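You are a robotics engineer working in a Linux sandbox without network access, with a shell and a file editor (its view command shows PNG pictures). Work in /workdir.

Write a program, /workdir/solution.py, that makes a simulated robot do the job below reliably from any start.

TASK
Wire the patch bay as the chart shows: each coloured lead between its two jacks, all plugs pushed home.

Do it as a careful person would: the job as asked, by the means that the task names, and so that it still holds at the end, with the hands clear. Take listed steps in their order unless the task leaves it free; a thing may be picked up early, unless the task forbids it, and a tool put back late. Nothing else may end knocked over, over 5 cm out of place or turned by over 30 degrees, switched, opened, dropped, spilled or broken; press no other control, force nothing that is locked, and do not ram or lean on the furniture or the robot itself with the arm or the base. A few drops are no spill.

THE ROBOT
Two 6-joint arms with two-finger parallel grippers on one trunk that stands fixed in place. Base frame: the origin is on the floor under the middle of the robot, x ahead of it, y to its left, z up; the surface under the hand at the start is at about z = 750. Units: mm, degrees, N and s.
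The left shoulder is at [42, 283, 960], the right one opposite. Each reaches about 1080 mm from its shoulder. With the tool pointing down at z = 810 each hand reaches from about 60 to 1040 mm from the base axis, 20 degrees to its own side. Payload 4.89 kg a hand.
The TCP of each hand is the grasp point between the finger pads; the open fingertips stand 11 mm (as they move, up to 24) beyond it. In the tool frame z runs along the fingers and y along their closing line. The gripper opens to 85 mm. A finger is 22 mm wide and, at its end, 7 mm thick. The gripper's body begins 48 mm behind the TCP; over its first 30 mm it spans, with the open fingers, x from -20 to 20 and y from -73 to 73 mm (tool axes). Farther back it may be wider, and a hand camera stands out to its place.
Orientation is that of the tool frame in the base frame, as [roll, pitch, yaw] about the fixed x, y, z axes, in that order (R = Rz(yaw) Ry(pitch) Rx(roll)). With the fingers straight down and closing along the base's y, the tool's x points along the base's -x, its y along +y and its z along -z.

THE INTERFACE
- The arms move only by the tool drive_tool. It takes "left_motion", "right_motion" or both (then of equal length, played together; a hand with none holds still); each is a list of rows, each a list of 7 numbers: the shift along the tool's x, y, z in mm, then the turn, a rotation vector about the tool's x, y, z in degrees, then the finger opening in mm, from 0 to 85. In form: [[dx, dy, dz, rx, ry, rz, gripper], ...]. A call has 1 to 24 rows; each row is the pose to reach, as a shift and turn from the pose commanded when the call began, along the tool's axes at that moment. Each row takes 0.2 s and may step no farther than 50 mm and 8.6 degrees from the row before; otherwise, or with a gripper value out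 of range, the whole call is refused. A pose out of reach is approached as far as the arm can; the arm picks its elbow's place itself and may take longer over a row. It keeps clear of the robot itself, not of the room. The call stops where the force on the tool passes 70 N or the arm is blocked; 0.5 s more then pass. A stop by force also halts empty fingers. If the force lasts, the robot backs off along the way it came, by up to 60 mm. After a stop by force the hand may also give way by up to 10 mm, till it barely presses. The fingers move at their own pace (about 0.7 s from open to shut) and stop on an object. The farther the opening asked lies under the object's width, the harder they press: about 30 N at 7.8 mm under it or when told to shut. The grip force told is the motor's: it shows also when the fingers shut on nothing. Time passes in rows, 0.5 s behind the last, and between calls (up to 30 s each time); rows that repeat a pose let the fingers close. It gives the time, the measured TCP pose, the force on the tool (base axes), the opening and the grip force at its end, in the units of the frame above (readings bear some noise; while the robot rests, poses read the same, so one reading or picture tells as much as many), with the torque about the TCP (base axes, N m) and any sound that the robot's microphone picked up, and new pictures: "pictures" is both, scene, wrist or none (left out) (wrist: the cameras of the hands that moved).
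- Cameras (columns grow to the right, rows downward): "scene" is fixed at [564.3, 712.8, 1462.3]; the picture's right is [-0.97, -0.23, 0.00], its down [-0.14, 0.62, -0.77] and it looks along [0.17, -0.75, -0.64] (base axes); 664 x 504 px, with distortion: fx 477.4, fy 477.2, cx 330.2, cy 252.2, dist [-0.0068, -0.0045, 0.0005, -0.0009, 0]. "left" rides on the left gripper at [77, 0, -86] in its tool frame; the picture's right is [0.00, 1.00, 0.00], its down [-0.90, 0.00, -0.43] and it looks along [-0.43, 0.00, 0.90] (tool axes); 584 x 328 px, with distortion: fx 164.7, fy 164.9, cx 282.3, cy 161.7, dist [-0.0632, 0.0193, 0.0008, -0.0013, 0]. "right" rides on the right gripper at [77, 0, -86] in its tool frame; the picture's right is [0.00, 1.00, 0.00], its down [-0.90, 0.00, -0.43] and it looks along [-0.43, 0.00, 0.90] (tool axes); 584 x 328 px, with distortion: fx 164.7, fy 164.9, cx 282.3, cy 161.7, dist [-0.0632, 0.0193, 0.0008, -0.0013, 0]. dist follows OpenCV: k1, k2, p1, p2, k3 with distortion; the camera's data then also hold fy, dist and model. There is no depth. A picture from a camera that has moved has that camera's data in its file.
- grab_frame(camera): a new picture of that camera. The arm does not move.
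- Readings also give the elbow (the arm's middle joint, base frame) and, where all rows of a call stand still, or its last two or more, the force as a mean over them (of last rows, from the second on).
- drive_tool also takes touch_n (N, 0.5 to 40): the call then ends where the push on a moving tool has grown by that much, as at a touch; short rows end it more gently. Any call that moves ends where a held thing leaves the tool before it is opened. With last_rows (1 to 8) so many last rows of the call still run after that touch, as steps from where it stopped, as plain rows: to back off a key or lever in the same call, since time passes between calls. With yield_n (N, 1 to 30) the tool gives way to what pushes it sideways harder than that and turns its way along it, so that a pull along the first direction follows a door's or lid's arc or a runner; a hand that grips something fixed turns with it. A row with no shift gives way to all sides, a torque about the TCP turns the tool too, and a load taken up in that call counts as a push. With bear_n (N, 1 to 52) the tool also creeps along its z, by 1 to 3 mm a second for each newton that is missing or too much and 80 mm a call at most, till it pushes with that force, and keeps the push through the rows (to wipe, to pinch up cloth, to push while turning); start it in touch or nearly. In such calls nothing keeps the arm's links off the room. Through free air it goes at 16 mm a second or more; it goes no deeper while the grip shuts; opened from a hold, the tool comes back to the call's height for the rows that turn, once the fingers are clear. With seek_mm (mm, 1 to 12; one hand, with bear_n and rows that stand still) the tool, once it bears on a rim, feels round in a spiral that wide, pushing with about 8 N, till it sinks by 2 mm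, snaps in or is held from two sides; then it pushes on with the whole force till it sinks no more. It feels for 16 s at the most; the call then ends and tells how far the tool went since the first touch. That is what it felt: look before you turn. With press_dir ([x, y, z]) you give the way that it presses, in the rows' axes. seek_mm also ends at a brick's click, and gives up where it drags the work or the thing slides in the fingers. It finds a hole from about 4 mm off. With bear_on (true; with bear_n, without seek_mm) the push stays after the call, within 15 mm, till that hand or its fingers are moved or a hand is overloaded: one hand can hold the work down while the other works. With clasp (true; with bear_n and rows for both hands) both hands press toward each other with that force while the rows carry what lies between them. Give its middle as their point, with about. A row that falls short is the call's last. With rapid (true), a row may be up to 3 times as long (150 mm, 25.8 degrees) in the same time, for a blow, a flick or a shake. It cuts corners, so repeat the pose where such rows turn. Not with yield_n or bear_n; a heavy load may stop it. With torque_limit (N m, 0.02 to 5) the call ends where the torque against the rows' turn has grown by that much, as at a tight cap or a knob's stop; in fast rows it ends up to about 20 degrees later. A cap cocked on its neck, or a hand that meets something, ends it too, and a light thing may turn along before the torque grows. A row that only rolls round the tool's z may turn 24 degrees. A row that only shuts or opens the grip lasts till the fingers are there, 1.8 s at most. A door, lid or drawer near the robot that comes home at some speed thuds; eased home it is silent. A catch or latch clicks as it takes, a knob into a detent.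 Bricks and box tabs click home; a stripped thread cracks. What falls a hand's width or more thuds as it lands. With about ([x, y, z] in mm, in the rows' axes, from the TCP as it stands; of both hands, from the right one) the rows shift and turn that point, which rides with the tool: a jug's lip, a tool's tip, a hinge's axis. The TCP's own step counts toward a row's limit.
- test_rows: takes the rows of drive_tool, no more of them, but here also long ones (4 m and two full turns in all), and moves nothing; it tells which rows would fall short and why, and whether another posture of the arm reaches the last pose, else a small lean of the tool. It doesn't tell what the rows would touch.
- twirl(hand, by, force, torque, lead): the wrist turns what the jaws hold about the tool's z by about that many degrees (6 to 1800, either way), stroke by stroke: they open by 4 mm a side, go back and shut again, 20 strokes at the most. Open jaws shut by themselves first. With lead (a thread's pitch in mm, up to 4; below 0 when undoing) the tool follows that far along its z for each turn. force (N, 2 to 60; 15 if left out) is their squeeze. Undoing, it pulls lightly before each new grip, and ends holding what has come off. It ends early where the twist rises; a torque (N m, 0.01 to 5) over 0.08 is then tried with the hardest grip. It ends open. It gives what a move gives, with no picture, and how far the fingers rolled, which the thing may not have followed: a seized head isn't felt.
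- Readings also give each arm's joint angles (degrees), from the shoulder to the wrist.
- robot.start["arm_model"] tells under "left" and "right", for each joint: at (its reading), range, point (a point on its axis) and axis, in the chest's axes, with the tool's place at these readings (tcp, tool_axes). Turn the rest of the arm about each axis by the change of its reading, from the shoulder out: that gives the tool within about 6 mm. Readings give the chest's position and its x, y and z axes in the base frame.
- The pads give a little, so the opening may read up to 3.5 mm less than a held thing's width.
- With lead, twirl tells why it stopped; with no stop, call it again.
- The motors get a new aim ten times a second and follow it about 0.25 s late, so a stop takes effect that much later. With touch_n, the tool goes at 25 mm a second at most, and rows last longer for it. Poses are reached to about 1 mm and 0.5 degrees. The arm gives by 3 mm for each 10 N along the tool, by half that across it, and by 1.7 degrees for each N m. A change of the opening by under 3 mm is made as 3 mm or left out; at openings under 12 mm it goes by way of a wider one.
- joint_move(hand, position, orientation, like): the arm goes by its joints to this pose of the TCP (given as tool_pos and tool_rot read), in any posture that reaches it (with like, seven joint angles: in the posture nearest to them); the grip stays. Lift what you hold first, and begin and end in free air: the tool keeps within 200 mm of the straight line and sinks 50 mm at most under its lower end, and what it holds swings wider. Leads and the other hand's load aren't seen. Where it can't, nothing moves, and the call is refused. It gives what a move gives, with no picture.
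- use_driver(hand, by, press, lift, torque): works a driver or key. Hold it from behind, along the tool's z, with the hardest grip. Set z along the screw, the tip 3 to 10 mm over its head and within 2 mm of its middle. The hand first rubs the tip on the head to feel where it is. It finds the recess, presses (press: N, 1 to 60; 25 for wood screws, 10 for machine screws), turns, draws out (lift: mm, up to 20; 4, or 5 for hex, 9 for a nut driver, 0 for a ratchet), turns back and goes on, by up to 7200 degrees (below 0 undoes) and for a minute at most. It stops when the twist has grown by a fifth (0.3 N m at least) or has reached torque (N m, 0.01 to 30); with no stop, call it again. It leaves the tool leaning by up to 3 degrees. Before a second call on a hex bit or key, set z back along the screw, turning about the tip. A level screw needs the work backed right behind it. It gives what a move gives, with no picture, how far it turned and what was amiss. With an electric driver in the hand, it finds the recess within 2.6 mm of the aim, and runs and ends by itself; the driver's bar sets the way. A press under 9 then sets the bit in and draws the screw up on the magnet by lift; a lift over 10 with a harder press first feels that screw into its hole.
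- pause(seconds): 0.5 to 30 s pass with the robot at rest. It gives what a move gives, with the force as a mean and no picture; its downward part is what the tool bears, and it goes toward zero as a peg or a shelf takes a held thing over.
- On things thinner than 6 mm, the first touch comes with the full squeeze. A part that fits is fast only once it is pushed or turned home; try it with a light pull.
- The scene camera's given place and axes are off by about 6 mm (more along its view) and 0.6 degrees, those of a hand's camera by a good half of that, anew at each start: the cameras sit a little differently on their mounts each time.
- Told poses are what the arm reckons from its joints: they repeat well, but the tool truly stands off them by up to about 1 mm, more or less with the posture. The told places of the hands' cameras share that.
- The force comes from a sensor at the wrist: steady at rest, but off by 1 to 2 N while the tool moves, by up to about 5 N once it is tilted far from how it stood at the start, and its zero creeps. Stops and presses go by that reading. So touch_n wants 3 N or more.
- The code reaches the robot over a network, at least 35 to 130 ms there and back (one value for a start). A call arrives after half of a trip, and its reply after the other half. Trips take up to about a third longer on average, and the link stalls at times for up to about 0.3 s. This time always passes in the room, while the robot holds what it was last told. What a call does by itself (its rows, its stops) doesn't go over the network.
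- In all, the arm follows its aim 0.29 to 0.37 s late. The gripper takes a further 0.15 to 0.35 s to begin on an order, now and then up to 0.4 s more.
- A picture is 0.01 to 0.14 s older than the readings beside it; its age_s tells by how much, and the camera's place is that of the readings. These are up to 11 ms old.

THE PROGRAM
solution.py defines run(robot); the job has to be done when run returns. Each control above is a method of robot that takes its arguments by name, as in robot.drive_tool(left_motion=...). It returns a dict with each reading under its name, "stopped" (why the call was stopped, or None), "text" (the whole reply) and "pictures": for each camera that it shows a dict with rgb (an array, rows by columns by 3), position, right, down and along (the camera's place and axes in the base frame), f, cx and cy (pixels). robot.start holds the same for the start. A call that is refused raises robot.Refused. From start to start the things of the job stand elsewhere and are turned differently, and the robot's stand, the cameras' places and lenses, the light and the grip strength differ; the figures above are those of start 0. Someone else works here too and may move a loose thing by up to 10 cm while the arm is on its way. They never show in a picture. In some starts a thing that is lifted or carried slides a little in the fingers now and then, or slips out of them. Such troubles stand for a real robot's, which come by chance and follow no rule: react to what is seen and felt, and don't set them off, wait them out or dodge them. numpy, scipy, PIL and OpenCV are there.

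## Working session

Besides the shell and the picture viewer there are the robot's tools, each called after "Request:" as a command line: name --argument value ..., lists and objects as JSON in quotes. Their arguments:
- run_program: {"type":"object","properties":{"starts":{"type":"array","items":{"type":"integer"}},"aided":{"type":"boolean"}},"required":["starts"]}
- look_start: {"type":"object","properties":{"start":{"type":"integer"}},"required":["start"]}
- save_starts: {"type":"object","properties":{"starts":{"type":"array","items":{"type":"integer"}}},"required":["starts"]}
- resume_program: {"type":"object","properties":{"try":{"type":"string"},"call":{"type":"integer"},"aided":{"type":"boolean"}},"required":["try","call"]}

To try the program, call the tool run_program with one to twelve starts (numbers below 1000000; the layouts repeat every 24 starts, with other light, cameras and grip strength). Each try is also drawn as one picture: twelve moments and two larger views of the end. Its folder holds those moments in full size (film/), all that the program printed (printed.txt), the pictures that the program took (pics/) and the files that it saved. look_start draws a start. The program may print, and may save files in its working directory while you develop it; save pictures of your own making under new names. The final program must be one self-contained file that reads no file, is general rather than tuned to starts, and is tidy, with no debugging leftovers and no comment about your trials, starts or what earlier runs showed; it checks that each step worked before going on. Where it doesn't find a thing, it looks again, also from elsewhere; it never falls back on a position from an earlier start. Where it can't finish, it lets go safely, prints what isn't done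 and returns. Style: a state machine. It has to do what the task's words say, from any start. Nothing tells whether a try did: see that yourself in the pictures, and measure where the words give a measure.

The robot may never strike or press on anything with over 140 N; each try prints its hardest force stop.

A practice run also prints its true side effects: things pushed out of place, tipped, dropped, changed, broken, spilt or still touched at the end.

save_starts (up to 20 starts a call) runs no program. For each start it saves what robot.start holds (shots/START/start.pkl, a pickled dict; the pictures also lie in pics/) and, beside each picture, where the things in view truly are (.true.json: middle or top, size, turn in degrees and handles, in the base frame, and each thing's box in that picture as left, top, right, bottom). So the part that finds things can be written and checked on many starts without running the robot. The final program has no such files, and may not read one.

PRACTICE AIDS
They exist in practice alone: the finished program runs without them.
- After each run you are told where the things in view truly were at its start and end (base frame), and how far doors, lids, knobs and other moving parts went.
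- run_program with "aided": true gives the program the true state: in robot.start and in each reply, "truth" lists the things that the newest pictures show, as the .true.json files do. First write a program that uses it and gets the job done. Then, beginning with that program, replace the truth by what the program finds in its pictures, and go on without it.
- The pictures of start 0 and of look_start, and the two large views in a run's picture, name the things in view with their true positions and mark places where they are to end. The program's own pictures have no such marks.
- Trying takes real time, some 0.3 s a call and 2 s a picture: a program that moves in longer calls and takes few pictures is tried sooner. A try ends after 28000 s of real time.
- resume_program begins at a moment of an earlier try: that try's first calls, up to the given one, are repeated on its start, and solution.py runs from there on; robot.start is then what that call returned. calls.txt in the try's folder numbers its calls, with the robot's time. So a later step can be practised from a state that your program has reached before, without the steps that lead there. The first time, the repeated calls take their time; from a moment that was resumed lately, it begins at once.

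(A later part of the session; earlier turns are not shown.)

```bash
cd /workdir && cat parts/h_plan.py
```

```text
# --------------------------------------------------------------------- grasps

PAD_CORNER = np.array([-11.0, 0.0, 23.7])
SLANTS = {35.0: 0.0, 45.0: 1.0, 28.0: 1.0}
CARRYING_SLANTS = ((32, False), (42, False), (55, False), (70, False), (90, False), (58, True), (72, True))
LEANS = np.arange(0.0, 360.0, 15.0)
FULL_DEPTH = 12.0
SKIM = 8.0
HOVER = 90.0


def grasp_pose(centre, axis, inward, slant, depth):
    """The pose that pinches a rod with the tool's z at `slant` to it and a pad's corner `depth` past its axis."""
    s = np.radians(slant)
    R = frame(axis * np.cos(s) + inward * np.sin(s), axis)
    return centre + inward * depth + axis * (11.0 - 22.0 * np.sin(s)) - R @ PAD_CORNER, R


def backed_off(p, R, share=1.0):
    """Where the hand stands before it goes in for a grasp, and after it has let go."""
    return p + share * (20.0 * UP - 45.0 * R[..., 2])


def approach_cost(space, arm, p, R, opening, clutter, berth=6.0):
    return np.max([space.cost(arm, backed_off(p, R, share), R, opening, clutter, berth) for share in (0.0, 0.3, 0.65, 1.0)], axis=0)


class Hold:
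    """How a plug sits in the hand."""

    def __init__(self, slant, depth):
        p, R = grasp_pose(np.zeros(3), -UP, heading(0.0), slant, depth)
        self.centre, self.axis = -R.T @ p, -R.T @ UP

    @property
    def tip(self):
        return self.centre + TIP * self.axis

    def plug(self, arm):
        return Plug(arm.p + arm.R @ self.centre, arm.R @ self.axis)

    def upright(self, tips, leans):
        """Poses that hold the plug upright with its tip at the given places, the hand leaning the given ways."""
        R = frame(-UP, heading(leans)) @ frame(self.axis, [1.0, 0.0, 0.0]).T
        return tips - R @ self.tip, R


@dataclasses.dataclass
class Grasp:
    """One way to pinch a plug or, where there is no plug, a cord. `rest` points to the rest of the lead."""
    arm: Arm
    plug: Plug
    centre: np.ndarray
    axis: np.ndarray
    inward: np.ndarray
    rest: np.ndarray
    slant: float
    depth: float
    opening: float = OPEN
    mirrored: bool = False
    length: float = LEG + TIP + 15.0
    cost: float = 0.0

    @property
    def side(self):
        """Where the rest of the lead lies, in degrees round the pinched part from the side that the hand is on."""
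        return np.degrees(np.arctan2(self.rest @ np.cross(self.axis, self.inward), -self.rest @ self.inward))

    def pose(self, centre=None, axis=None):
        """The hand's pose; with a centre and an axis given, for the same grasp on a part that lies there."""
        where = (self.centre, self.axis, self.inward) if centre is None else (centre, axis, -UP)
        p, R = grasp_pose(*where, self.slant, self.depth)
        return p, R * [-1.0, -1.0, 1.0] if self.mirrored else R

    def onto(self, plug):
        """The same grasp on the plug as it was seen anew."""
        axis = plug.axis * np.sign(self.axis @ self.plug.axis)
        depth = min(self.depth, plug.centre[2] - TABLE_Z - 1.0) if self.inward[2] < -0.9 else self.depth
        return dataclasses.replace(self, plug=plug, centre=plug.centre, axis=axis, inward=frame(axis, self.inward)[:, 0], depth=depth)

    def load(self, p, R):
        """Balls that cover the lead when it hangs from the hand at these poses."""
        place, axes = self.pose()
        held = p + R @ axes.T @ (self.centre - place)
        if self.plug is None:
            return held[:, None] - UP * np.linspace(40.0, self.length - 20.0, 6)[:, None], np.full(6, 30.0)
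        axis, aside = R @ axes.T @ self.plug.axis, R @ axes.T @ frame(self.axis, self.rest)[:, 0]
        way = unit(0.45 * aside - axis)
        loose, bend = held + 95.0 * flat(way) + UP * (160.0 * way[:, 2:] - 200.0), held - 80.0 * axis
        balls = [held + 36.0 * axis, bend, (bend + loose) / 2 + 30.0 * UP, loose + 50.0 * UP, loose + 10.0 * UP, loose - 28.0 * UP]
        return np.stack(balls, 1), np.array([8.0, 12.0, 20.0, 20.0, 20.0, 20.0])

    def laying(self, bends, ways, steps):
        """Poses that lay the hanging lead out with its bend at the given places and its tips pointing the given ways.

        The tips touch first, then the hand sinks away from them and keeps the cord drawn."""
        left, side = np.cross(UP, ways), np.copysign(1.0, self.side)
        if self.plug is None:
            centres, axes, run, rise, power = bends, -side * left, 1.3 * self.length, 0.92 * self.length, 1.2
        else:
            sense = np.sign(self.axis @ self.plug.axis)
            centres, axes = bends + LEG * ways - sense * side * LEG_GAP / 2 * left, sense * ways
            run, rise, power = 185.0, 248.0, 2.6
        p, R = self.pose(flat(centres) + UP * (TABLE_Z + self.depth + 2.5), axes)
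        share = np.linspace(1.0, 0.0, steps)[:, None]
        places = p[..., None, :] + ways[..., None, :] * run * share ** power + UP * rise * share
        return places, np.repeat(R[..., None, :, :], steps, axis=-3)


def feasible(space, grasps, clutter):
    """Those of one arm's grasps that can be reached, with their costs; the fingers open less where room is short."""
    p, R = map(np.array, zip(*(grasp.pose() for grasp in grasps)))
    wide, narrow = (approach_cost(space, grasps[0].arm, p, R, opening, clutter) for opening in (OPEN, NARROW))
    return [dataclasses.replace(grasp, opening=OPEN if a <= b else NARROW, cost=grasp.cost + min(a, b))
            for grasp, a, b in zip(grasps, wide, narrow + 2.0) if min(a, b) < BLOCKED]


def beside(own, centre, axis, ahead, behind):
    """A lead's beads without those that belong between the fingers."""
    return own[segment_distance(own[:, :3], centre + ahead * axis, centre - behind * axis) > 9.0]


def wiring_grasps(space, arm, plug, rest, clutter):
    """Grasps from which the plug can be pushed into a jack."""
    down = frame(plug.axis, [1e-3, 0.0, -1.0])[:, 0]
    ways = [(down, 6.0, 0.5)] + [(spin(plug.axis * roll) @ down, FULL_DEPTH, 0.0) for roll in LEANS]
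    return feasible(space, [Grasp(arm, plug, plug.centre, plug.axis, inward, rest, slant, depth, cost=extra + SLANTS[slant])
                            for slant in SLANTS for inward, depth, extra in ways], clutter)


def cord_holds(lead):
    """Places where a lying cord runs clearly: (point, direction, way to the rest, distance from the bend, curvature)."""
    cord = lead.cord[lead.cord[:, 3] < 4.5, :3]
    if len(cord) == 0:
        return
    stout = np.average(lead.beads[:, :3], axis=0, weights=np.maximum(lead.beads[:, 3] - CORD_R, 0.01) ** 3)
    out = np.linalg.norm(cord - stout, axis=1)
    bend = cord[out > out.max() - 4.0].mean(0)
    for k, point in enumerate(cord):
        near, off = flat(cord[np.linalg.norm(cord - point, axis=1) < 17.0] - point), np.linalg.norm(point - bend)
        _, spread, axes = np.linalg.svd(near - near.mean(0))
        if (off < 30.0 or k % 2) and len(near) > 2 and spread[1] < 0.4 * spread[0] and np.linalg.norm(near.mean(0)) < 6.0:
            yield point, axes[0], cord.mean(0) - point, 1.15 * off, spread[1] / spread[0]


def carrying_grasps(space, arm, lead, others):
    """Grasps by which a lead on the table can be laid somewhere else."""
    rods = [Grasp(arm, plug, plug.centre, plug.axis, -UP, lead.rest(plug), 0.0, 9.0) for plug in lead.plugs]
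    rods += [Grasp(arm, None, point, axis, -UP, rest, 0.0, 13.0, length=Grasp.length + off, cost=3.5 + off / 20 + 6.0 * curvature)
             for point, axis, rest, off, curvature in cord_holds(lead)]
    found = []
    for rod in rods:
        depth = min(rod.centre[2] - TABLE_Z - 1.0, rod.depth)
        cost = rod.cost + (0.0 if rod.plug else 1.5 * ramp(depth, 6.0, 2.0))
        grasps = [dataclasses.replace(rod, axis=sign * rod.axis, inward=frame(rod.axis, -UP)[:, 0], slant=slant, depth=depth,
                                      mirrored=mirrored, cost=cost + abs(slant - 65.0) / 40)
                  for sign in (1, -1) for slant, mirrored in CARRYING_SLANTS]
        own = beside(lead.beads, rod.centre, rod.axis, *((TIP, 60.0) if rod.plug else (28.0, 28.0)))
        stiff = (own[:, 3] > 3.0) | (rod.plug is not None)
        found += feasible(space, grasps, others.plus([own[stiff]], [own[~stiff]]))
    return sorted(found, key=lambda grasp: grasp.cost)


# ------------------------------------------------------- plans at the patch bay

def seating_cost(space, arm, hold, jack, clutter, heights):
    """For each lean, the cost of coming down over the jack, pushing the plug home and letting go."""
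    p, R = hold.upright(space.bay.jack(jack) - UP * SHAFT, LEANS)
    coming = [space.cost(arm, p + UP * height, R, 14.0, clutter) for height in heights]
    return approach_cost(space, arm, p, R, NARROW, clutter) + 0.5 * np.max(coming, axis=0)


class Transfer:
    """The cheapest ways to skim a lead's second plug to its jack, round the leads that already stand."""

    def __init__(self, space, arm, hold, anchor, jack, clutter):
        self.hold = hold
        bay = space.bay
        cells = bay.jack(anchor) + np.array([bay.axes @ [PITCH / 2 * i, ROW_GAP / 4 * j, 0.0]
                                             for i in range(-15, 16) for j in range(-9, 10)])
        reach = max(115.0, np.linalg.norm(bay.jack(jack) - bay.jack(anchor)) + 25.0)
        self.cells = cells = cells[np.linalg.norm(cells - bay.jack(anchor), axis=1) < reach]
        first = seated_plug(bay, anchor)
        clutter = clutter.plus([first.beads()[:6]], [beads(first.at(-np.arange(35.0, 100.0, 10.0)), 4.0)])
        final = seating_cost(space, arm, hold, jack, clutter, [SHAFT])
        self.to_go = np.full((len(cells), len(LEANS)), np.inf)
        if final.min() >= BLOCKED:
            return
        toward = angle_between(heading(LEANS), (bay.jack(anchor) - cells)[:, None] + 1e-6 * UP)
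        cost = space.cost(arm, *hold.upright(cells[:, None] + UP * SKIM, LEANS), 14.0, clutter) + 5.0 * ramp(toward, 90.0, 20.0)
        cost += 25.0 * ramp(np.linalg.norm(cells - bay.jack(anchor), axis=1), 32.0, 16.0)[:, None]
        index = np.arange(cost.size).reshape(cost.shape)
        a, b = np.array(sorted(cKDTree(cells).query_pairs(27.0))).T
        for one, other in space.spans():
            cost += 8.0 * ramp(segment_distance(cells, one, other), 24.0, 10.0)[:, None]
            across = (cells - one) @ np.cross(UP, other - one)
            under = (across[a] * across[b] <= 0) & (segment_distance((cells[a] + cells[b]) / 2, one, other) < 14.0)
            a, b = a[~under], b[~under]
        steps = np.linalg.norm(cells[a] - cells[b], axis=1)[:, None] / 20.0 * np.ones(len(LEANS))
        starts = np.r_[index[a].ravel(), index.ravel()]
        ends = np.r_[index[b].ravel(), np.roll(index, 1, axis=1).ravel()]
        weights = np.r_[steps.ravel(), np.full(cost.size, 0.8)] * (0.2 + 0.15 * (cost.ravel()[starts] + cost.ravel()[ends]))
        free = np.maximum(cost.ravel()[starts], cost.ravel()[ends]) < BLOCKED
        goal, landing = self.cell(bay.jack(jack)), final < BLOCKED
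        graph = sparse.coo_matrix((np.r_[weights[free], 0.01 + (final + 0.5 * cost[goal])[landing]],
                                   (np.r_[starts[free], index[goal, landing]], np.r_[ends[free], [cost.size] * landing.sum()])),
                                  shape=(cost.size + 1,) * 2)
        to_go, self.onward = csgraph.dijkstra(graph.tocsr(), False, cost.size, return_predecessors=True)
        self.to_go = to_go[:-1].reshape(cost.shape) + 0.5 * cost

    def cell(self, points):
        return np.argmin(np.linalg.norm(flat(self.cells - points[..., None, :]), axis=-1), axis=-1)

    def path(self, cell, lean):
        """The tip's places and the leans from the given state to the jack."""
        states = [cell * len(LEANS) + lean]
        while self.onward[states[-1]] != self.to_go.size:
            states.append(self.onward[states[-1]])
        cells, leans = np.divmod(states, len(LEANS))
        return self.cells[cells] + UP * SKIM, LEANS[leans]


def lean_of(R, axis):
    """The way the hand leans once the plug it holds has been turned upright."""
    return bearing(swing(axis, -UP) @ -R[:, 2])


def nearest_lean(degrees):
    return np.rint(degrees / 15.0).astype(int) % len(LEANS)


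def lift_for(plug):
    """The shift that takes a loose plug off the panel, or out of a jack, so that it can be turned upright."""
    way = -plug.axis if plug.axis[2] < -0.8 else UP
    return way * max(PANEL_Z + SKIM + TIP - plug.centre[2], 4.0) / way[2]


def out_of_the_way(space, colour):
    """Whether a lead's loose plug stands on the panel, or lies toward the front, clear of the back row."""
    anchor, plug = space.ends(colour)
    ahead = (plug.at(np.array([-BARREL_HALF, TIP])) - anchor.centre) @ space.bay.axes[:, 1]
    return stands(plug, space.bay) or ahead.max() < -20.0


def plan_second(space, colour, jack):
    """The best way to take a lead's loose plug and skim it to a jack: (cost, grasp, tip's places, leans)."""
    (first, plug), anchor, others = space.ends(colour), space.jacks_of(colour)[0], space.clutter(colour)
    clutter = others.plus([first.beads()[:6]], [beside(space.cord(colour), plug.centre, plug.axis, TIP, 50.0)])
    transfers = functools.cache(lambda arm, slant: Transfer(space, arm, Hold(slant, FULL_DEPTH), anchor, jack, others))
    best = (BLOCKED, None, None, None)
    for arm in space.arms:
        for grasp in wiring_grasps(space, arm, plug, first.centre - plug.centre, clutter):
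            transfer = transfers(arm, grasp.slant)
            state = transfer.cell(plug.centre + lift_for(plug)), nearest_lean(lean_of(grasp.pose()[1], plug.axis))
            cost = grasp.cost + transfer.to_go[state] + 2.0 * arm.parked
            if cost < best[0]:
                best = (cost, grasp, *transfer.path(*state))
    return best


class Options:
    """What it costs to seat a lead's first plug, by arm, slant, the hand's lean and where the second plug comes to stand.

    The hand leans to the front right, over the empty part of the bay, and the second plug stands to the front left."""
    LANDING = -125.0

    def __init__(self, space, colour, jack, tried):
        bay, clutter = space.bay, space.clutter(colour)
        again = sum(1.5 * ramp(np.abs(wrap(LEANS - lean)), 15.0, 0.0) for lean in tried)
        self.seating = {(arm, slant): again + seating_cost(space, arm, Hold(slant, 6.0), jack, clutter, [SHAFT, 75.0, SHAFT + HOVER])
                        for arm in space.arms for slant in SLANTS}
        spots = bay.jack(jack) + HANG_GAP * heading(LEANS)
        column = spots[:, None] + UP * np.arange(20.0, 150.0, 15.0)[:, None]
        crowded = 10.0 * ramp(clutter.distance(column, 40.0).min(1), 28.0, 8.0)
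        off_panel = 12.0 * ramp(bay.box().distance(spots - UP * BAY_HEIGHT / 2), -22.0, 0.0)
        self.landing = crowded + off_panel + (wrap(LEANS - bay.yaw - self.LANDING) / 15.0) ** 2

    def best(self, arm, slant, side):
        """(cost, lean) with the second plug hanging `side` degrees round from the way the hand leans."""
        costs = self.seating[arm, slant] + self.landing[nearest_lean(LEANS + side)]
        return costs.min(), LEANS[np.argmin(costs)]

    def least(self):
        return min(self.best(arm, slant, -90.0)[0] + SLANTS[slant] for arm, slant in self.seating)


# ------------------------------------------------------------ laying a lead down

def laid_out(bends, ways):
    """Points along leads at rest, with their bends at the given places and their tips pointing the given ways."""
    along = np.r_[0.0, np.repeat(np.linspace(20.0, LEG + TIP, 8), 2)][:, None]
    across = np.r_[0.0, np.tile([-LEG_GAP / 2, LEG_GAP / 2], 8)][:, None]
    return bends[..., None, :] + along * ways[..., None, :] + across * np.cross(UP, ways)[..., None, :]


class Places:
    """Where a lead can be laid in the clear, the best place first; with options, so that it is easy to wire from there."""

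    def __init__(self, space, colour, options=None):
        self.space, self.clutter, table = space, space.clutter(colour), space.table
        spots = np.array([table.point(depth, side, BARREL_R) for depth in np.arange(table.front + 45, table.front + 480, 25.0)
                          for side in np.arange(table.right + 150, table.left - 60, 40.0)])
        middles, ways = np.repeat(spots, len(LEANS), axis=0), np.tile(heading(LEANS), (len(spots), 1))
        bends = middles - ways * (LEG + TIP) / 2
        points = laid_out(bends, ways)
        gap = np.min([box.distance(points) for box in space.fixtures()] + [table.margin(points) - 20.0], axis=(0, 2))
        gap[gap > 14.0] = np.minimum(gap[gap > 14.0], self.clutter.distance(points[gap > 14.0], 90.0).min(1) - 15.0)
        bends, ways, middles, cost = (values[gap > 14.0] for values in (bends, ways, middles, penalty(gap, 40.0, 14.0)))
        if options is None:
            along, across, _ = ((middles - space.bay.centre) @ space.bay.axes).T
            cost += 6.0 * ramp(np.abs(along), 330.0, 230.0) * (across < 0)
        else:
            cost += self._wiring_cost(options, bends, ways)
        order = np.argsort(cost)[:400]
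        self.bends, self.ways, self.costs = bends[order], ways[order], cost[order]

    def _wiring_cost(self, options, bends, ways):
        centres = bends + LEG * ways + LEG_GAP / 2 * np.cross(UP, ways) + 10.0 * UP
        cost = np.full(len(bends), BLOCKED)
        for arm in self.space.arms:
            wiring = options.best(arm, 35.0, -90.0)[0]
            open_to = np.flatnonzero(cost > wiring)
            poses = {skew: grasp_pose(centres[open_to], ways[open_to] @ spin(UP * skew), -UP, 35.0, 6.0) for skew in (-20.0, 0.0, 20.0)}
            taking = [np.minimum(self.space.cost(arm, *pose, OPEN, self.clutter, 12.0), 12.0 if skew else BLOCKED) for skew, pose in poses.items()]
            cost[open_to] = np.minimum(cost[open_to], wiring + np.mean(taking, axis=0))
        return cost

    def choose(self, grasp):
        """The best place for a lead that is held so: (cost, bend, way of its tips)."""
        if len(self.costs) == 0:
            return np.inf, None, None
        places, axes = grasp.laying(self.bends, self.ways, 4)
        laying = self.space.cost(grasp.arm, places, axes, OPEN, self.clutter).max(1)
        arriving = self.space.cost(grasp.arm, places[:, 0], axes[:, 0], OPEN, self.space.clutter(strict=True), 16.0)
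        turning = np.abs(grasp.arm.kinematics.solve(places[:, 0], axes[:, 0])[0] - grasp.arm.kinematics.solve(*grasp.pose())[0]).max(1)
        costs = self.costs + np.maximum(laying, arriving) + turning / 150 + np.linalg.norm(self.bends - grasp.centre, axis=1) / 400
        best = np.argmin(costs)
        return costs[best], self.bends[best], self.ways[best]


def plan_move(space, colour, options=None):
    """The best way to lay a lead somewhere else: (cost, grasp, bend, way of its tips)."""
    places, best = Places(space, colour, options), (np.inf, None, None, None)
    for arm in space.arms:
        for grasp in carrying_grasps(space, arm, space.lying[colour], places.clutter)[:14]:
            if grasp.cost + places.costs.min(initial=np.inf) >= best[0]:
                break
            cost, bend, way = places.choose(grasp)
            if grasp.cost + cost < best[0]:
                best = (grasp.cost + cost, grasp, bend, way)
    return best
```

```bash
cd /workdir && cat parts/j_work.py; cat devhead.py; cat dev.py; cat tmp/x_abort.py; cat tmp/sb tmp/lg
```

```text
# ---------------------------------------------------------- moving and looking

class Work:
    """The moves and the looks that the job's steps are made of."""

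    def __init__(self, robot):
        self.robot = robot
        pictures = robot.start["pictures"]
        self.arms = [Arm(robot, name) for name in ("left", "right")]
        self.scene = Camera("scene", pictures["scene"])
        views = [View(self.scene, pictures["scene"])] + [View(arm.camera, pictures[arm.name], arm.width) for arm in self.arms]
        self.space = Space(self.arms, Table(views))

    def travel(self, arm, p, R, load=None):
        """A hand that has been among the cords feels its way until it is out of their reach."""
        places, axes = Route(self.space, arm, p, R, load).poses(0.55 if load or arm.tether is not None else 1.0)
        if arm.tether is not None:
            near = np.sum(np.maximum.accumulate(np.linalg.norm(places - arm.tether, axis=1)) < CORD_LENGTH + 70.0)
            arm.draw_away(places[:near], axes[:near])
            places, axes, arm.tether = places[near:], axes[near:], None
        arm.move(places, axes)

    def go(self, arm, p, R, load=None):
        """Takes one arm through free air, with the other out of its way."""
        for other in self.arms:
            if other is not arm:
                self.park(other)
        self.travel(arm, p, R, load)

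    def park(self, arm):
        if not arm.parked:
            self.travel(arm, *self.space.rest_pose(arm))
            arm.grip(OPEN)
            arm.stand_by()
            arm.parked = True

    def overview(self):
        """A view from the scene camera with both arms drawn back."""
        for arm in sorted(self.arms, key=lambda arm: arm.p[2]):
            self.park(arm)
        return self.look()

    def look(self, arm=None):
        """A new view from a hand's camera, or from the scene camera."""
        camera = arm.camera if arm else self.scene
        reply = self.robot.grab_frame(camera=camera.name)
        view = self.space.mark(View(camera, reply["pictures"][camera.name], arm.width if arm else None), arm)
        dump(view, reply, arm, self.space)  #D
        return view

    def look_at(self, points, outlook, taken=(), arms=None):
        """A view of the points unlike those taken, by the same arm as they, or else by the arm that is best placed."""
        arms = arms or [arm for arm in self.arms if not taken or arm.camera is taken[0].camera]
        plans = [(*self.space.viewpoint(arm, points, outlook, taken), arm) for arm in arms]
        cost, p, R, arm = min(plans, key=lambda plan: plan[0] + 1.5 * plan[3].parked)
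        note("   look_at", arm.name, [round(plan[0], 1) for plan in plans], p.round())  #D
        if cost >= BLOCKED:
            raise Setback("there is no place to look from")
        self.go(arm, p, R)
        arm.grip(OPEN)
        return self.look(arm)

    def sweep(self):
        """Views of the whole table: from the scene camera, then from the hands, one stretch after the other."""
        table = self.space.table
        yield self.overview()
        yield self.look()
        for side in np.linspace(table.left - 170, table.right + 170, 5):
            for depth in (table.front + 130, table.front + 400):
                patch = plane_grid(table.point(depth, side), table.axes, (110, 140), 70.0).reshape(-1, 3)
                with contextlib.suppress(Setback):
                    yield self.look_at(patch, Outlook((300.0, 380.0, 460.0), (40.0, 55.0, 70.0)))

    def find_fixtures(self, view):
        """Takes the chart and the bay from a wide view; tells whether the bay is new or has been moved."""
        space, table = self.space, self.space.table
        middle, square = (table.left + table.right) / 2, bearing(table.axes[:, 0]) - 90.0
        chart, strength = search_chart(view, table.point(table.front + 400, middle), 360, square + np.arange(-44.0, 45.0, 2.0))
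        note("   fixtures: chart", chart.foot.round(), round(chart.yaw, 1), round(strength, 3))  #D
        if strength > 0.5:
            space.chart = chart
        bay, strength = search_bay(view, table.point(table.front + 280, middle), 320, square + np.arange(-44.0, 45.0), space.seated)
        before = search_bay(view, space.bay.centre, 8.0, [space.bay.yaw], space.seated)[1] if space.bay else 0.0
        note("   fixtures: bay", bay.centre.round(), round(bay.yaw, 1), round(strength, 3), round(before, 3))  #D
        moved = strength > max(0.025, 1.08 * before) and (space.bay is None or np.abs(bay.jacks() - space.bay.jacks()).max() > 12.0)
        if moved:
            space.bay = bay
        space.mark(view, next((arm for arm in self.arms if arm.camera is view.camera), None))
        return moved

    def view_bay(self, count, taken=(), arms=None):
        views = list(taken)
        for _ in range(count):
            views.append(self.look_at(self.space.bay.jacks(), Outlook((170.0, 210.0, 260.0, 320.0), (52.0, 66.0, 80.0)), views, arms))
        return views

    def locate_bay(self, arms=None):
        """Finds the bay's exact place with a hand's camera; gives the views taken."""
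        space, views = self.space, self.view_bay(2, arms=arms)
        bay, strength = max((search_bay(view, space.bay.centre, 56.0, space.bay.yaw + np.arange(-4.0, 4.1, 0.5), space.seated, 1.0)
                             for view in views), key=lambda match: match[1])
        note("   locate", (bay.centre - space.bay.centre).round(1), round(bay.yaw - space.bay.yaw, 1), round(strength, 3))  #D
        if strength < 0.03:
            raise Setback("the bay is not where it seemed to be")
        space.bay = bay
        self.track_bay(views)
        return views

    def calibrate(self, arm):
        """Learns from views of the jacks how this arm's camera sits."""
        space, views = self.space, self.view_bay(3, self.locate_bay([arm]), [arm])
        for _ in range(2):
            sightings = [sighting for view in views for sighting in sight_jacks(view, space.bay, 7.0, space.seated)]
            if len(sightings) < 16:
                raise Setback("too few jacks show")
            space.bay = fit_bay(sightings, space.bay, arm.camera)
            note("   calibrate", arm.name, len(sightings), space.bay.centre.round(1), round(space.bay.yaw, 2), arm.camera.mount.round(2))  #D

    def align_scene(self):
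        """Corrects the scene camera's place by where it shows the bay."""
        view, bay = self.overview(), self.space.bay
        seen, strength = search_bay(view, bay.centre, 24.0, [bay.yaw], self.space.seated, 1.0)
        if strength > 0.02:
            self.scene.mount[:3] += view.told_axes.T @ (bay.centre - seen.centre)
        note("   align", (bay.centre - seen.centre).round(1), round(strength, 3))  #D

    def track_bay(self, views):
        """Follows the bay, which is not fixed, by the jacks that the views show."""
        space = self.space
        sightings = [s for view in views for s in sight_jacks(view, space.bay, 6.0, space.seated)]
        if len(sightings) > 1:
            bay = fit_bay(sightings, space.bay)
            note("   bay", len(sightings), (bay.centre - space.bay.centre).round(1), round(bay.yaw - space.bay.yaw, 2))  #D
            space.bay = bay

    def sense_standing(self, views, sure):
        """Follows the leads on the bay. A loose plug that no longer shows at its place is doubted, unless it is sure."""
        space, close = self.space, len(views) > 2
        for colour, plug in space.loose.items():
            if plug.score and colour not in sure:
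                seen = refine_plug(views, colour, plug) if close else plug
                if close and seen.score > 0.5 and angle_between(seen.axis, plug.axis) < 25.0:
                    plug = seen
                missing = absence(views, colour, plug, 3.0 if close else 8.0)
                if close or missing > 0.15: note("   standing", colour, round(seen.score, 2), (seen.centre - space.loose[colour].centre).round(1), "absence", round(missing, 2), against(plug, views[-1], colour))  #D
                space.loose[colour] = Plug(plug.centre, plug.axis, plug.score * (missing < 0.2))
        for colour in set(space.seated.values()) if close else ():
            space.sags[colour] = space.sags.get(colour, Sag()).refit(views, colour, arch(*space.ends(colour)))

    def sense_leads(self, views, colours, centre=None):
        """Updates the leads that lie on the table: all over it, or closely and with their plugs round a centre."""
        space, table = self.space, self.space.table
        close = centre is not None
        step = 1.5 if close else 3.0
        floor = (plane_grid(flat(centre) + UP * LYING_Z, table.axes, (240, 240), step) if close else
                 plane_grid(table.point(table.front + 290, (table.left + table.right) / 2, BARREL_R), table.axes,
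                            (350, (table.left - table.right) / 2), step))
        outside = (table.margin(floor) < -15) | (floor @ table.axes[:, 0] > table.front + 630) | (space.bay.box().distance(floor) < 1)
        floor[outside] = np.nan
        for colour in sorted(colours, key=lambda c: c == "white"):
            cord = trace_lead(views, colour, table, floor, step)
            if colour == "white":
                for plug in (plug for other, lead in space.lying.items() if other != colour for plug in lead.plugs):
                    cord = cord[plug.distance(cord[:, :3]) > 6.0]
            plugs = lying_plugs(views, colour, cord) if close else []
            known = space.lying.pop(colour, None)
            if known:
                shown = np.sum([view.sample(known.beads[:, :3], view.layer(colour, True))[:, 1] > 0.9 for view in views], axis=0)
                within = np.abs((known.beads[:, :3] - centre) @ table.axes).max(1) < 236 if close else True
                unseen = known.beads[~(within & (shown > 0))]
                if len(unseen) and len(cord):
                    gaps = cKDTree(cord[:, :2]).query(unseen[:, :2])[0]
                    if gaps.min() < 60:
                        unseen = unseen[gaps > 12]
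                    elif len(cord) > 0.6 * len(unseen) and (plugs or not close):
                        unseen = NO_BEADS
                    else:
                        cord, plugs = NO_BEADS, []
                cord = np.concatenate([cord, unseen])
            if len(cord) > 5:
                space.lying[colour] = Lead(cord, plugs)
        show(views, space)  #D


import pickle as _pk, time as _tm, os as _os, traceback as _tb
_D = {"t": 0.0, "n": 0, "log": None, "t0": _tm.time(), "calls": 0}
np.set_printoptions(suppress=True, linewidth=200, legacy="1.25") if np.__version__ >= "2" else np.set_printoptions(suppress=True, linewidth=200)
def note(*a):
    if _D["log"] is None: _D["log"] = open("log.txt", "w")
    print(f"[{_D['t']:6.1f} c{_D['calls']} p{_D['n']}]", *a, file=_D["log"], flush=True)
def watch(robot):
    for name in ("drive_tool", "grab_frame", "pause"):
        def wrapped(*a, _f=getattr(robot, name), **k):
            r = _f(*a, **k); _D["t"] = r.get("time_s", _D["t"]); _D["calls"] += 1
            if r.get("stopped") and "touch_n" not in k: note("    STOPPED", r["stopped"])
            return r
        setattr(robot, name, wrapped)
def _truth(truth, col):
    out = []
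    for t in truth or []:
        if t["name"] == col + " plug":
            y = np.radians(t["yaw"]); ti = np.radians(t["tilt"])
            a = np.array([np.sin(y) * np.sin(ti), -np.cos(y) * np.sin(ti), -np.cos(ti)])
            out.append((np.array(t["centre"]) - 9 * a, a))
    return out
def against(p, view, colour):
    truth = _truth(getattr(view, "truth", None), colour)
    if not truth: return "-"
    c, a = min(truth, key=lambda q: np.linalg.norm(q[0] - p.centre)); d = p.centre - c; al = d @ a
    return f"TRUE along {al:.1f} off {(d - al * a).round(1)} ang {angle_between(a, p.axis):.1f}"
def dump(view, reply, arm, space):
    _D["n"] += 1; view.n = _D["n"]; view.truth = reply.get("truth"); _os.makedirs("d", exist_ok=True)
    d = {k: v for k, v in reply["pictures"][view.camera.name].items() if k != "rgb"}
    d.update(truth=view.truth, cam=view.camera.name, mount=view.camera.mount.copy(), gain=view.camera.gain, mat_level=view.camera.mat_level,
             arms={a.name: (a.p, a.R, a.width) for a in space.arms}, seated=dict(space.seated),
             sags={c: (s.bends, s.doubt) for c, s in space.sags.items()}, loose={c: (p.centre, p.axis, p.score) for c, p in space.loose.items()},
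             lying={c: (l.cord, [(p.centre, p.axis) for p in l.plugs]) for c, l in space.lying.items()},
             bay=space.bay and (space.bay.centre, space.bay.yaw), chart=space.chart and (space.chart.foot, space.chart.yaw), table=vars(space.table))
    _pk.dump(d, open(f"d/{view.n:03d}.pkl", "wb"))
    cv2.imwrite(f"d/{view.n:03d}.png", reply["pictures"][view.camera.name]["rgb"][..., ::-1])
def show(views, space):
    for v in views:
        im = np.ascontiguousarray((np.clip(v.rgb, 0, 1) * 255).astype(np.uint8)[..., ::-1])
        px = lambda p: tuple(np.clip(v.project(p), -5000, 5000).round().astype(int).tolist())
        ps = list(space.loose.values())
        for l in space.lying.values():
            for b in l.cord: cv2.circle(im, px(b[:3]), 1, (255, 0, 255), -1)
            ps += l.plugs
        for c in set(space.seated.values()):
            for b in space.cord(c): cv2.circle(im, px(b[:3]), 1, (255, 0, 255), -1)
        for p in ps:
            cv2.line(im, px(p.at(-16.)), px(p.at(16.)), (255, 255, 0), 1); cv2.circle(im, px(p.at(TIP)), 2, (0, 255, 255), 1)
        cv2.imwrite(f"d/o{v.n:03d}.jpg", im)
import glob,sys,pickle,json,time
def note(*a): print(*a)
for f in sorted(glob.glob('/workdir/parts/*.py')): exec(compile(open(f).read(),f,'exec'))
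sys.path.insert(0,'/workdir/tmp')
from mont import mont
np.set_printoptions(suppress=True,linewidth=160,legacy="1.25")
def start_views(s):
    st=pickle.load(open(f'/workdir/shots/{s}/start.pkl','rb'))
    return st,[View(Camera(n,st['pictures'][n]),st['pictures'][n],None if n=='scene' else 85) for n in ('scene','left','right')]
def ld(run,n): return pickle.load(open(glob.glob(f'/workdir/runs/{run}*')[0]+f'/{n}.pkl','rb'))
def bgr(v): return np.ascontiguousarray((np.clip(v.rgb,0,1)*255).astype(np.uint8)[...,::-1])
class Fake:
    def __init__(s,st): s.start=st
def put(arm,p,R):
    arm.read({arm.name+'_tool_pos':p,arm.name+'_tool_rot':Rotation.from_matrix(R).as_euler('xyz',degrees=True),arm.name+'_ft_force':[0,0,0],arm.name+'_gripper_width':28})
def fake_space(s):
    st,vs=start_views(s); T=Table(vs); V=vs[0]; arms=[Arm(Fake(st),n) for n in ('left','right')]; sp=Space(arms,T)
    sp.chart=search_chart(V,T.point(T.front+400,(T.left+T.right)/2),360,bearing(T.axes[:,0])-90+np.arange(-40,41,2.))[0]
    sp.bay=search_bay(V,T.point(T.front+280,(T.left+T.right)/2),300,bearing(T.axes[:,0])-90+np.arange(-35,36,1.),{})[0]
    sp.mark(V)
    for a in arms: put(a,*sp.rest_pose(a))
    return sp,V,sp.chart.read(V)
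def draw(v,leads={},plugs=(),scale=1.0):
    im=cv2.resize(bgr(v),None,fx=scale,fy=scale,interpolation=cv2.INTER_CUBIC)
    def px(p): return tuple(np.clip((v.project(p)+.5)*scale-.5,-5000,5000).round().astype(int).tolist())
    ps=list(plugs)
    for c,l in leads.items():
        for b in l.cord: cv2.circle(im,px(b[:3]),1,(255,0,255),-1)
        ps+=l.plugs
    for p in ps:
        cv2.line(im,px(p.at(-16.)),px(p.at(16.)),(255,255,0),1); cv2.circle(im,px(p.at(TIP)),2,(0,255,255),1)
    return im
def cmp_plug(p,truth):
    if not truth: return None
    c,a=min(truth,key=lambda q:np.linalg.norm(q[0]-p.centre)); d=p.centre-c; al=d@a
    return f'along {al:.1f} off {(d-al*a).round(1)} ang {angle_between(a,p.axis):.1f} score {p.score:.2f}'
def rundir(run): return (glob.glob(f'/workdir/runs/{run}')+sorted(glob.glob(f'/workdir/runs/{run}*')))[0]
def dd(run,n):
    r=rundir(run); d=pickle.load(open(f'{r}/d/{n:03d}.pkl','rb')); d['rgb']=cv2.imread(f'{r}/d/{n:03d}.png')[...,::-1].copy(); return d
def restore(run,n):
    """space with the state at picture n"""
    d=dd(run,n); s=int(rundir(run).split('start')[-1].split('_')[0])
    st=pickle.load(open(f'/workdir/shots/{s%24}/start.pkl','rb'))
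    T=Table.__new__(Table); vars(T).update(d['table'])
    arms=[Arm(Fake(st),k) for k in ('left','right')]; sp=Space(arms,T)
    sp.bay=Bay(*d['bay']); sp.chart=Chart(*d['chart']); sp.seated=d['seated']; sp.loose={c:Plug(*v) for c,v in d['loose'].items()}
    sp.sags={c:Sag(*v) for c,v in d.get('sags',{}).items()}
    sp.lying={c:Lead(cord,[Plug(*p) for p in ps]) for c,(cord,ps) in d['lying'].items()}
    for _ in range(2):
        for a in arms: put(a,*sp.rest_pose(a)); a.stand_by()
    for a in arms: put(a,*d['arms'][a.name][:2]); a.width=d['arms'][a.name][2]
    return sp
def rview(run,n,sp=None):
    d=dd(run,n); cam=Camera(d['cam'],d); cam.mount=d['mount']; cam.gain=d['gain']; cam.mat_share=2.; cam.mat_level=d['mat_level']
    v=View(cam,d,None if d['cam']=='scene' else d['arms'][d['cam']][2]); v.truth=d['truth']; v.n=n; v.d=d
    if sp:
        keep=[(a.p,a.R,a.width) for a in sp.arms]
        for a in sp.arms: put(a,*d['arms'][a.name][:2])
        sp.mark(v,next((a for a in sp.arms if a.name==d['cam']),None))
        for a,k in zip(sp.arms,keep): put(a,*k[:2]); a.width=k[2]
    return v
W={'red': [(0, 0), (1, 1)], 'blue': [(0, 1), (1, 0)], 'yellow': [(0, 2), (1, 3)], 'green': [(0, 3), (1, 5)], 'white': [(0, 4), (1, 4)], 'purple': [(0, 6), (1, 7)], 'orange': [(0, 7), (1, 6)]}
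BGR={'red':(0,0,255),'blue':(255,80,0),'yellow':(0,230,230),'green':(0,180,0),'white':(255,255,255),'purple':(200,0,160),'orange':(0,130,255)}
def topmap(sp,extra=(),sc=1.0):
    T=sp.table; im=np.full((int(760*sc),int(1400*sc),3),60,np.uint8)
    def px(p): q=np.asarray(p)@T.axes; return int((T.left+30-q[1])*sc),int((T.front+680-q[0])*sc)
    cv2.rectangle(im,px(T.point(T.front,T.left)),px(T.point(T.back,T.right)),(90,110,90),-1)
    for b in sp.fixtures():
        for p in b.rim(4.): cv2.circle(im,px(p),1,(0,0,0),-1)
    for j in JACKS: cv2.circle(im,px(sp.bay.jack(j)),int(6*sc),BGR.get(sp.seated.get(j),(150,150,150)),-1 if j in sp.seated else 1)
    for c,l in sp.lying.items():
        for b in l.beads: cv2.circle(im,px(b[:3]),int(b[3]*sc),BGR[c],1)
    for p in extra: cv2.circle(im,px(p),2,(255,0,255),-1)
    return im
def dump(*a): pass
def show(*a): pass
def against(*a): return ''
def fake_work(sp):
    w=Work.__new__(Work); w.space=sp; w.arms=sp.arms; return w
exec('def _truth'+open('/workdir/devhead.py').read().split('def _truth')[1].split('def dump')[0])
_MAXSET = 9
_RESUME = ('015_start11', 774, 172)
class _P(_pk.Pickler):
    def persistent_id(self, o):
        if o is _D["robot"]: return "robot"
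        if isinstance(o, type) and globals().get(o.__name__) is o and o.__module__ == Job.__module__: return o.__name__
        if isinstance(o, type) and o.__name__ == "Job": return "Job"
class _U(_pk.Unpickler):
    def persistent_load(self, k): return _D["robot"] if k == "robot" else globals()[k]
class Job(Job):
    def recover(self):
        if sum(self.setbacks.values()) >= _MAXSET + _D.get("set0", 0):
            note("ABORT"); self.work.look(); [self.work.look(a) for a in self.arms]
            return None
        return super().recover()
    def choose_lead(self):
        self.views = []
        for a in self.arms: a.reply = None
        try:
            with open(f"d/state_{_D['calls']}.pkl", "wb") as f: _P(f).dump((self, _D["n"]))
        except Exception as e: note("no snapshot", e)
        return super().choose_lead()
def _from_dump(robot, run, call, n):
    class Fake: start = _pk.load(open(f"/workdir/shots/{int(run.split('start')[1]) % 24}/start.pkl", "rb"))
    job = Job(Fake); job.work.robot = robot; sp = job.space; _D["calls"] = call; _D["n"] = n
    ds = [_pk.load(open(f"/workdir/runs/{run}/d/{k:03d}.pkl", "rb")) for k in range(1, n + 1)]; d = ds[-1]
    for cam in [job.work.scene] + [a.camera for a in job.arms]:
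        e = [e for e in ds if e["cam"] == cam.name][-1]; cam.mount, cam.gain, cam.mat_level, cam.mat_share = e["mount"], e["gain"], e["mat_level"], 2.0
    vars(sp.table).update(d["table"]); sp.bay = Bay(*d["bay"]); sp.chart = Chart(*d["chart"]); sp.seated = d["seated"]
    sp.loose = {c: Plug(*v) for c, v in d["loose"].items()}; job.standing = set(sp.loose)
    job.wiring = {'red': [(0, 0), (1, 1)], 'blue': [(0, 1), (1, 0)], 'yellow': [(0, 2), (1, 3)], 'green': [(0, 3), (1, 5)], 'white': [(0, 4), (1, 4)], 'purple': [(0, 6), (1, 7)], 'orange': [(0, 7), (1, 6)]}
    for c in job.wiring: job.leans[c].append(sp.bay.yaw - 35)
    r = robot.pause(seconds=0.5)
    for a in job.arms:
        a.robot = robot; a.read(r); a.opening = 20.0 if a.width < 24 else 28.0
        if a.name == d["cam"]: a.tether = a.p
        else: a.stand_by(); a.parked = True
    job.survey = job.choose_lead
    return job
def run(robot):
    _D["robot"] = robot
    watch(robot)
    try:
        if _RESUME and robot.start.get("time_s", 0) > 1 and _RESUME[2:]:
            job = _from_dump(robot, *_RESUME)
        elif _RESUME and robot.start.get("time_s", 0) > 1:
            job, _D["n"] = _U(open(f"/workdir/runs/{_RESUME[0]}/d/state_{_RESUME[1]}.pkl", "rb")).load(); _D["calls"] = _RESUME[1]
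            _D["set0"] = sum(job.setbacks.values())
            job.survey = job.choose_lead
        else:
            job = Job(robot)
        job.run()
    except Exception:
        note("CRASH", _tb.format_exc()); print(_tb.format_exc()[-400:])
    note("END real", round(_tm.time() - _D["t0"]))
#!/usr/bin/env python3
import sys,glob,re,itertools
for d in sorted(glob.glob(f'/workdir/runs/{sys.argv[1]}*'),key=lambda d:int(d.split('start')[-1].split('_')[0])):
    L=open(d+'/log.txt').read().splitlines(); st=''; out=[]; snaps=0
    for l in L:
        m=re.match(r'\[ *([\d.]+) c(\d+) p(\d+)\] (.*)',l)
        if not m: continue
        if m[4].startswith('STATE'): st=m[4][6:]
        if 'snap' in m[4] and 'sound' in m[4]: snaps+=1
        if m[4].startswith(('SETBACK','CRASH','ABORT')) or 'tug ' in m[4] or 'STOPPED' in m[4] or ('sound' in m[4] and 'snap' not in m[4]): out.append((f"{st}: {m[4].replace('SETBACK ','').replace('the ','').strip()[:48]}",m[3]))
    print(d.split('/')[-1],'snaps',snaps,L[-1][1:7].strip(),'s',L[-1].split('] ')[-1])
    for k,g in itertools.groupby(out,key=lambda o:o[0]): print('   ',k,'p'+','.join(o[1] for o in g))
#!/bin/bash
# lg RUN from to
f=$(ls -d /workdir/runs/$1*|head -1)/log.txt
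grep -v -E "      seat|  route |look_at|fixtures: chart|STATE (choose|recover|plan_lead|seat_plug)|   bay |calibrate |sound \['heard: snap" $f | awk -F'[][ ]+' -v a=${2:-0} -v b=${3:-99999} '$2>=a && $2<=b' | cut -c1-${4:-190} | sed 's/  */ /g'
```

```bash
cd /workdir && ls runs | tail -30 | tr '\n' ' '; for d in runs/016*; do echo $d; grep -h "calibrate " $d/log.txt | cut -c1-170 | awk 'NR%2==0'; done; tmp/lg 016_start2 0 900 200 | head -60
```

```text
011_start9 012_start0 012_start14 012_start5 012_start9 013_start0 013_start14 013_start5 013_start9 014_start5 015_start0 015_start10 015_start11 015_start14 015_start4 015_start5 015_start6 015_start9 016_start1 016_start12 016_start13 016_start15 016_start17 016_start19 016_start2 016_start20 016_start23 016_start3 016_start7 016_start8 runs/016_start1
[  32.4 c16 p7]    calibrate right 62 [876.6 -85.6 802. ] -97.18 [ 2.02 -0.28  2.18 -0.05 -0.08  0.25]
[  68.4 c29 p12]    calibrate left 72 [876.2 -83.3 802. ] -97.36 [ 2.11 -0.68  0.64 -0.23 -0.1   0.19]
runs/016_start12
[  62.4 c28 p12]    calibrate left 59 [ 867.8 -105.8  802. ] -100.22 [ 3.28  0.07 -0.07  0.21  0.11  0.12]
runs/016_start13
[  32.8 c18 p7]    calibrate right 64 [871.1 -98.4 802. ] -78.64 [ 1.31  2.7   2.64  0.18 -0.16 -0.14]
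[  62.7 c31 p12]    calibrate left 58 [867.9 -99.4 802. ] -78.65 [ 0.68 -2.42 -4.55  0.02  0.16 -0.05]
runs/016_start15
[  30.4 c17 p7]    calibrate right 70 [ 824.6 -107.1  802. ] -94.99 [ 2.17  0.65 -1.75 -0.31 -0.48 -0.32]
[  67.1 c31 p12]    calibrate left 61 [ 826.2 -107.   802. ] -95.01 [ 2.44  0.66 -4.25  0.12  0.03 -0.09]
runs/016_start17
[  30.5 c16 p7]    calibrate right 70 [849.  -91.6 802. ] -105.94 [-1.48 -0.91  0.63  0.32  0.16 -0.05]
[  64.1 c29 p12]    calibrate left 60 [861.9 -52.3 802. ] -105.89 [-2.15 -0.3   5.69  0.04  0.24  0.16]
runs/016_start19
[  37.3 c18 p7]    calibrate right 66 [832.9 -94.7 802. ] -77.29 [ 2.52 -1.89  0.94 -0.15  0.18 -0.01]
[  68.5 c31 p12]    calibrate left 71 [830.2 -93.7 802. ] -77.01 [ 0.35 -0.75 -2.66 -0.1   0.31 -0.13]
runs/016_start2
[  33.1 c17 p7]    calibrate right 18 [845.2 -21.3 802. ] -79.55 [ 3.45 -4.18  4.95  0.04  0.22  0.2 ]
[  64.9 c29 p12]    calibrate left 62 [858.5 -59.6 802. ] -79.26 [-0.56  0.51  4.94 -0.04 -0.11  0.17]
runs/016_start20
[  33.1 c16 p7]    calibrate right 70 [873.5 -97.6 802. ] -89.42 [ 0.57 -0.23  1.1  -0.26 -0.18  0.38]
[  62.0 c28 p12]    calibrate left 57 [874.2 -95.3 802. ] -89.29 [ 2.27  1.21  4.58 -0.31 -0.3   0.14]
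runs/016_start23
[  33.8 c17 p7]    calibrate right 66 [876.1  10.9 802. ] -84.41 [ 0.27 -1.65 -0.68 -0.17 -0.19 -0.25]
[  65.2 c29 p12]    calibrate left 61 [874.3   8.5 802. ] -84.54 [-2.8  -2.81  1.61 -0.02  0.14 -0.18]
runs/016_start3
[  37.5 c17 p7]    calibrate left 68 [645.4 551.  802. ] -51.23 [ 0.56 -1.63 -3.08 -0.21 -0.1  -0.17]
runs/016_start7
[  33.6 c17 p7]    calibrate right 66 [880.1 -73.4 802. ] -78.17 [-0.63 -1.04 -3.53 -0.27  0.23  0.03]
[  66.5 c30 p12]    calibrate left 66 [881.7 -74.8 802. ] -78.02 [-1.75  0.17 -4.06 -0.4   0.04 -0.02]
runs/016_start8
[  34.8 c17 p7]    calibrate right 70 [839.  -97.2 802. ] -106.91 [ 0.6  -0.86 -1.02 -0.08  0.06 -0.35]
[  68.6 c29 p12]    calibrate left 63 [840.1 -95.3 802. ] -106.97 [ 0.81  0.98 -1.85 -0.25  0.32  0.26]
[ 0.0 c0 p0] STATE survey None
[ 9.6 c5 p1] fixtures: bay [857. -57. 802.] -79.7 0.041 0.0
[ 9.6 c6 p2] fixtures: bay [857. -57. 802.] -79.7 0.04 0.04
[ 9.6 c6 p2] {'red': [(0, 0), (1, 1)], 'blue': [(0, 1), (1, 0)], 'yellow': [(0, 2), (1, 3)], 'green': [(0, 3), (1, 5)], 'white': [(0, 4), (1, 4)], 'purple': [(0, 6), (1, 7)], 'orange': [(0, 7), (1, 
[ 19.8 c10 p4] locate [-8. 35. 0.] 0.5 0.031
[ 53.0 c23 p9] locate [ 10. -38. 0.] 0.5 0.089
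[ 77.6 c32 p13] align [ 2. -2. 0.] 0.06
[ 77.6 c33 p14] fixtures: bay [859. -59. 802.] -79.7 0.041 0.042
[ 77.6 c33 p14] STATE find_lead red
[ 92.8 c39 p17] direct 3.3 least 2.8 2 plugs ('right', 35.0, 0.5, -90, (2.8307542411871847, 255.0))
[ 92.8 c39 p17] STATE take_first red
[ 105.1 c43 p18] last look [0.1 0.1 0. ] 0.9 0.08 1.0 | TRUE along 1.0 off [-1.4 0. 0. ] ang 1.6
[ 105.1 c43 p18] SETBACK the plug is not where it was
[ 109.8 c45 p19] fixtures: bay [859. -59. 802.] -79.7 0.04 0.042
[ 109.8 c45 p19] STATE find_lead red
[ 122.6 c51 p22] direct 3.3 least 2.8 2 plugs ('right', 35.0, 0.5, -90, (2.8307542411871847, 255.0))
[ 122.6 c51 p22] STATE take_first red
[ 133.6 c54 p23] last look [ 0.1 -0.1 0. ] 0.4 0.04 1.0 | TRUE along 1.0 off [-1.4 0. 0. ] ang 1.2
[ 133.6 c54 p23] SETBACK the plug is not where it was
[ 138.2 c56 p24] fixtures: bay [859. -59. 802.] -79.7 0.04 0.042
[ 138.2 c56 p24] STATE find_lead red
[ 150.8 c62 p27] direct 3.3 least 2.8 2 plugs ('right', 35.0, 0.5, -90, (2.8307542411871847, 255.0))
[ 150.8 c62 p27] STATE take_first red
[ 160.9 c65 p28] last look [ 0. -0. 0.] 0.4 0.03 1.0 | TRUE along 0.9 off [-1.5 0. 0. ] ang 1.3
[ 160.9 c65 p28] SETBACK the plug is not where it was
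[ 165.5 c67 p29] fixtures: bay [859. -59. 802.] -79.7 0.041 0.042
[ 165.5 c67 p29] STATE find_lead red
[ 182.2 c74 p32] direct 3.3 least 2.8 2 plugs ('right', 35.0, 0.5, -90, (2.8307542411871847, 255.0))
[ 182.2 c74 p32] STATE take_first red
[ 195.2 c78 p33] last look [ 0.1 -0. 0. ] 0.4 0.06 1.0 | TRUE along 0.8 off [-1.3 0. 0. ] ang 1.5
[ 195.2 c78 p33] SETBACK the plug is not where it was
[ 199.8 c80 p34] fixtures: bay [859. -59. 802.] -79.7 0.041 0.042
[ 199.8 c80 p34] STATE find_lead red
[ 214.9 c86 p37] direct 3.3 least 2.8 2 plugs ('right', 35.0, 0.5, -90, (2.8307542411871847, 255.0))
[ 214.9 c86 p37] STATE take_first red
[ 227.5 c90 p38] last look [0.1 0.1 0. ] 0.0 0.01 1.0 | TRUE along 1.1 off [-1.5 0. 0. ] ang 1.0
[ 227.5 c90 p38] SETBACK the plug is not where it was
[ 232.1 c92 p39] fixtures: bay [859. -59. 802.] -79.7 0.04 0.042
[ 232.1 c92 p39] STATE find_lead red
[ 246.7 c98 p42] direct 3.3 least 2.8 2 plugs ('right', 35.0, 0.5, -90, (2.8307542411871847, 255.0))
[ 246.7 c98 p42] STATE take_first red
[ 256.6 c101 p43] last look [0.1 0. 0. ] 0.2 0.06 1.0 | TRUE along 1.1 off [-1.2 0. 0. ] ang 0.8
[ 256.6 c101 p43] SETBACK the plug is not where it was
[ 261.2 c103 p44] fixtures: bay [859. -59. 802.] -79.7 0.041 0.042
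[ 261.2 c103 p44] STATE find_lead red
[ 275.2 c109 p47] direct 3.3 least 2.8 2 plugs ('right', 35.0, 0.5, -90, (2.8307542411871847, 255.0))
[ 275.2 c109 p47] STATE take_first red
[ 285.3 c112 p48] last look [ 0. -0.1 0. ] 0.6 0.04 1.0 | TRUE along 0.9 off [-1.4 0. 0. ] ang 1.4
[ 285.3 c112 p48] SETBACK the plug is not where it was
[ 289.9 c114 p49] fixtures: bay [859. -59. 802.] -79.7 0.04 0.042
[ 289.9 c114 p49] STATE find_lead red
[ 302.8 c120 p52] direct 3.3 least 2.8 2 plugs ('right', 35.0, 0.5, -90, (2.8307542411871847, 255.0))
[ 302.8 c120 p52] STATE take_first red
[ 314.0 c123 p53] last look [0.2 0.1 0. ] 0.0 0.07 1.0 | TRUE along 1.2 off [-1.2 0. 0. ] ang 0.4
[ 314.0 c123 p53] SETBACK the plug is not where it was
[ 318.6 c125 p54] fixtures: bay [859. -59. 802.] -79.7 0.041 0.042
[ 318.6 c125 p54] STATE find_lead blue
[ 333.7 c132 p57] direct 1000.0 least 0.7 1 plugs None
[ 333.7 c132 p57] move 7.8
[ 333.7 c132 p57] STATE move_lead blue
```

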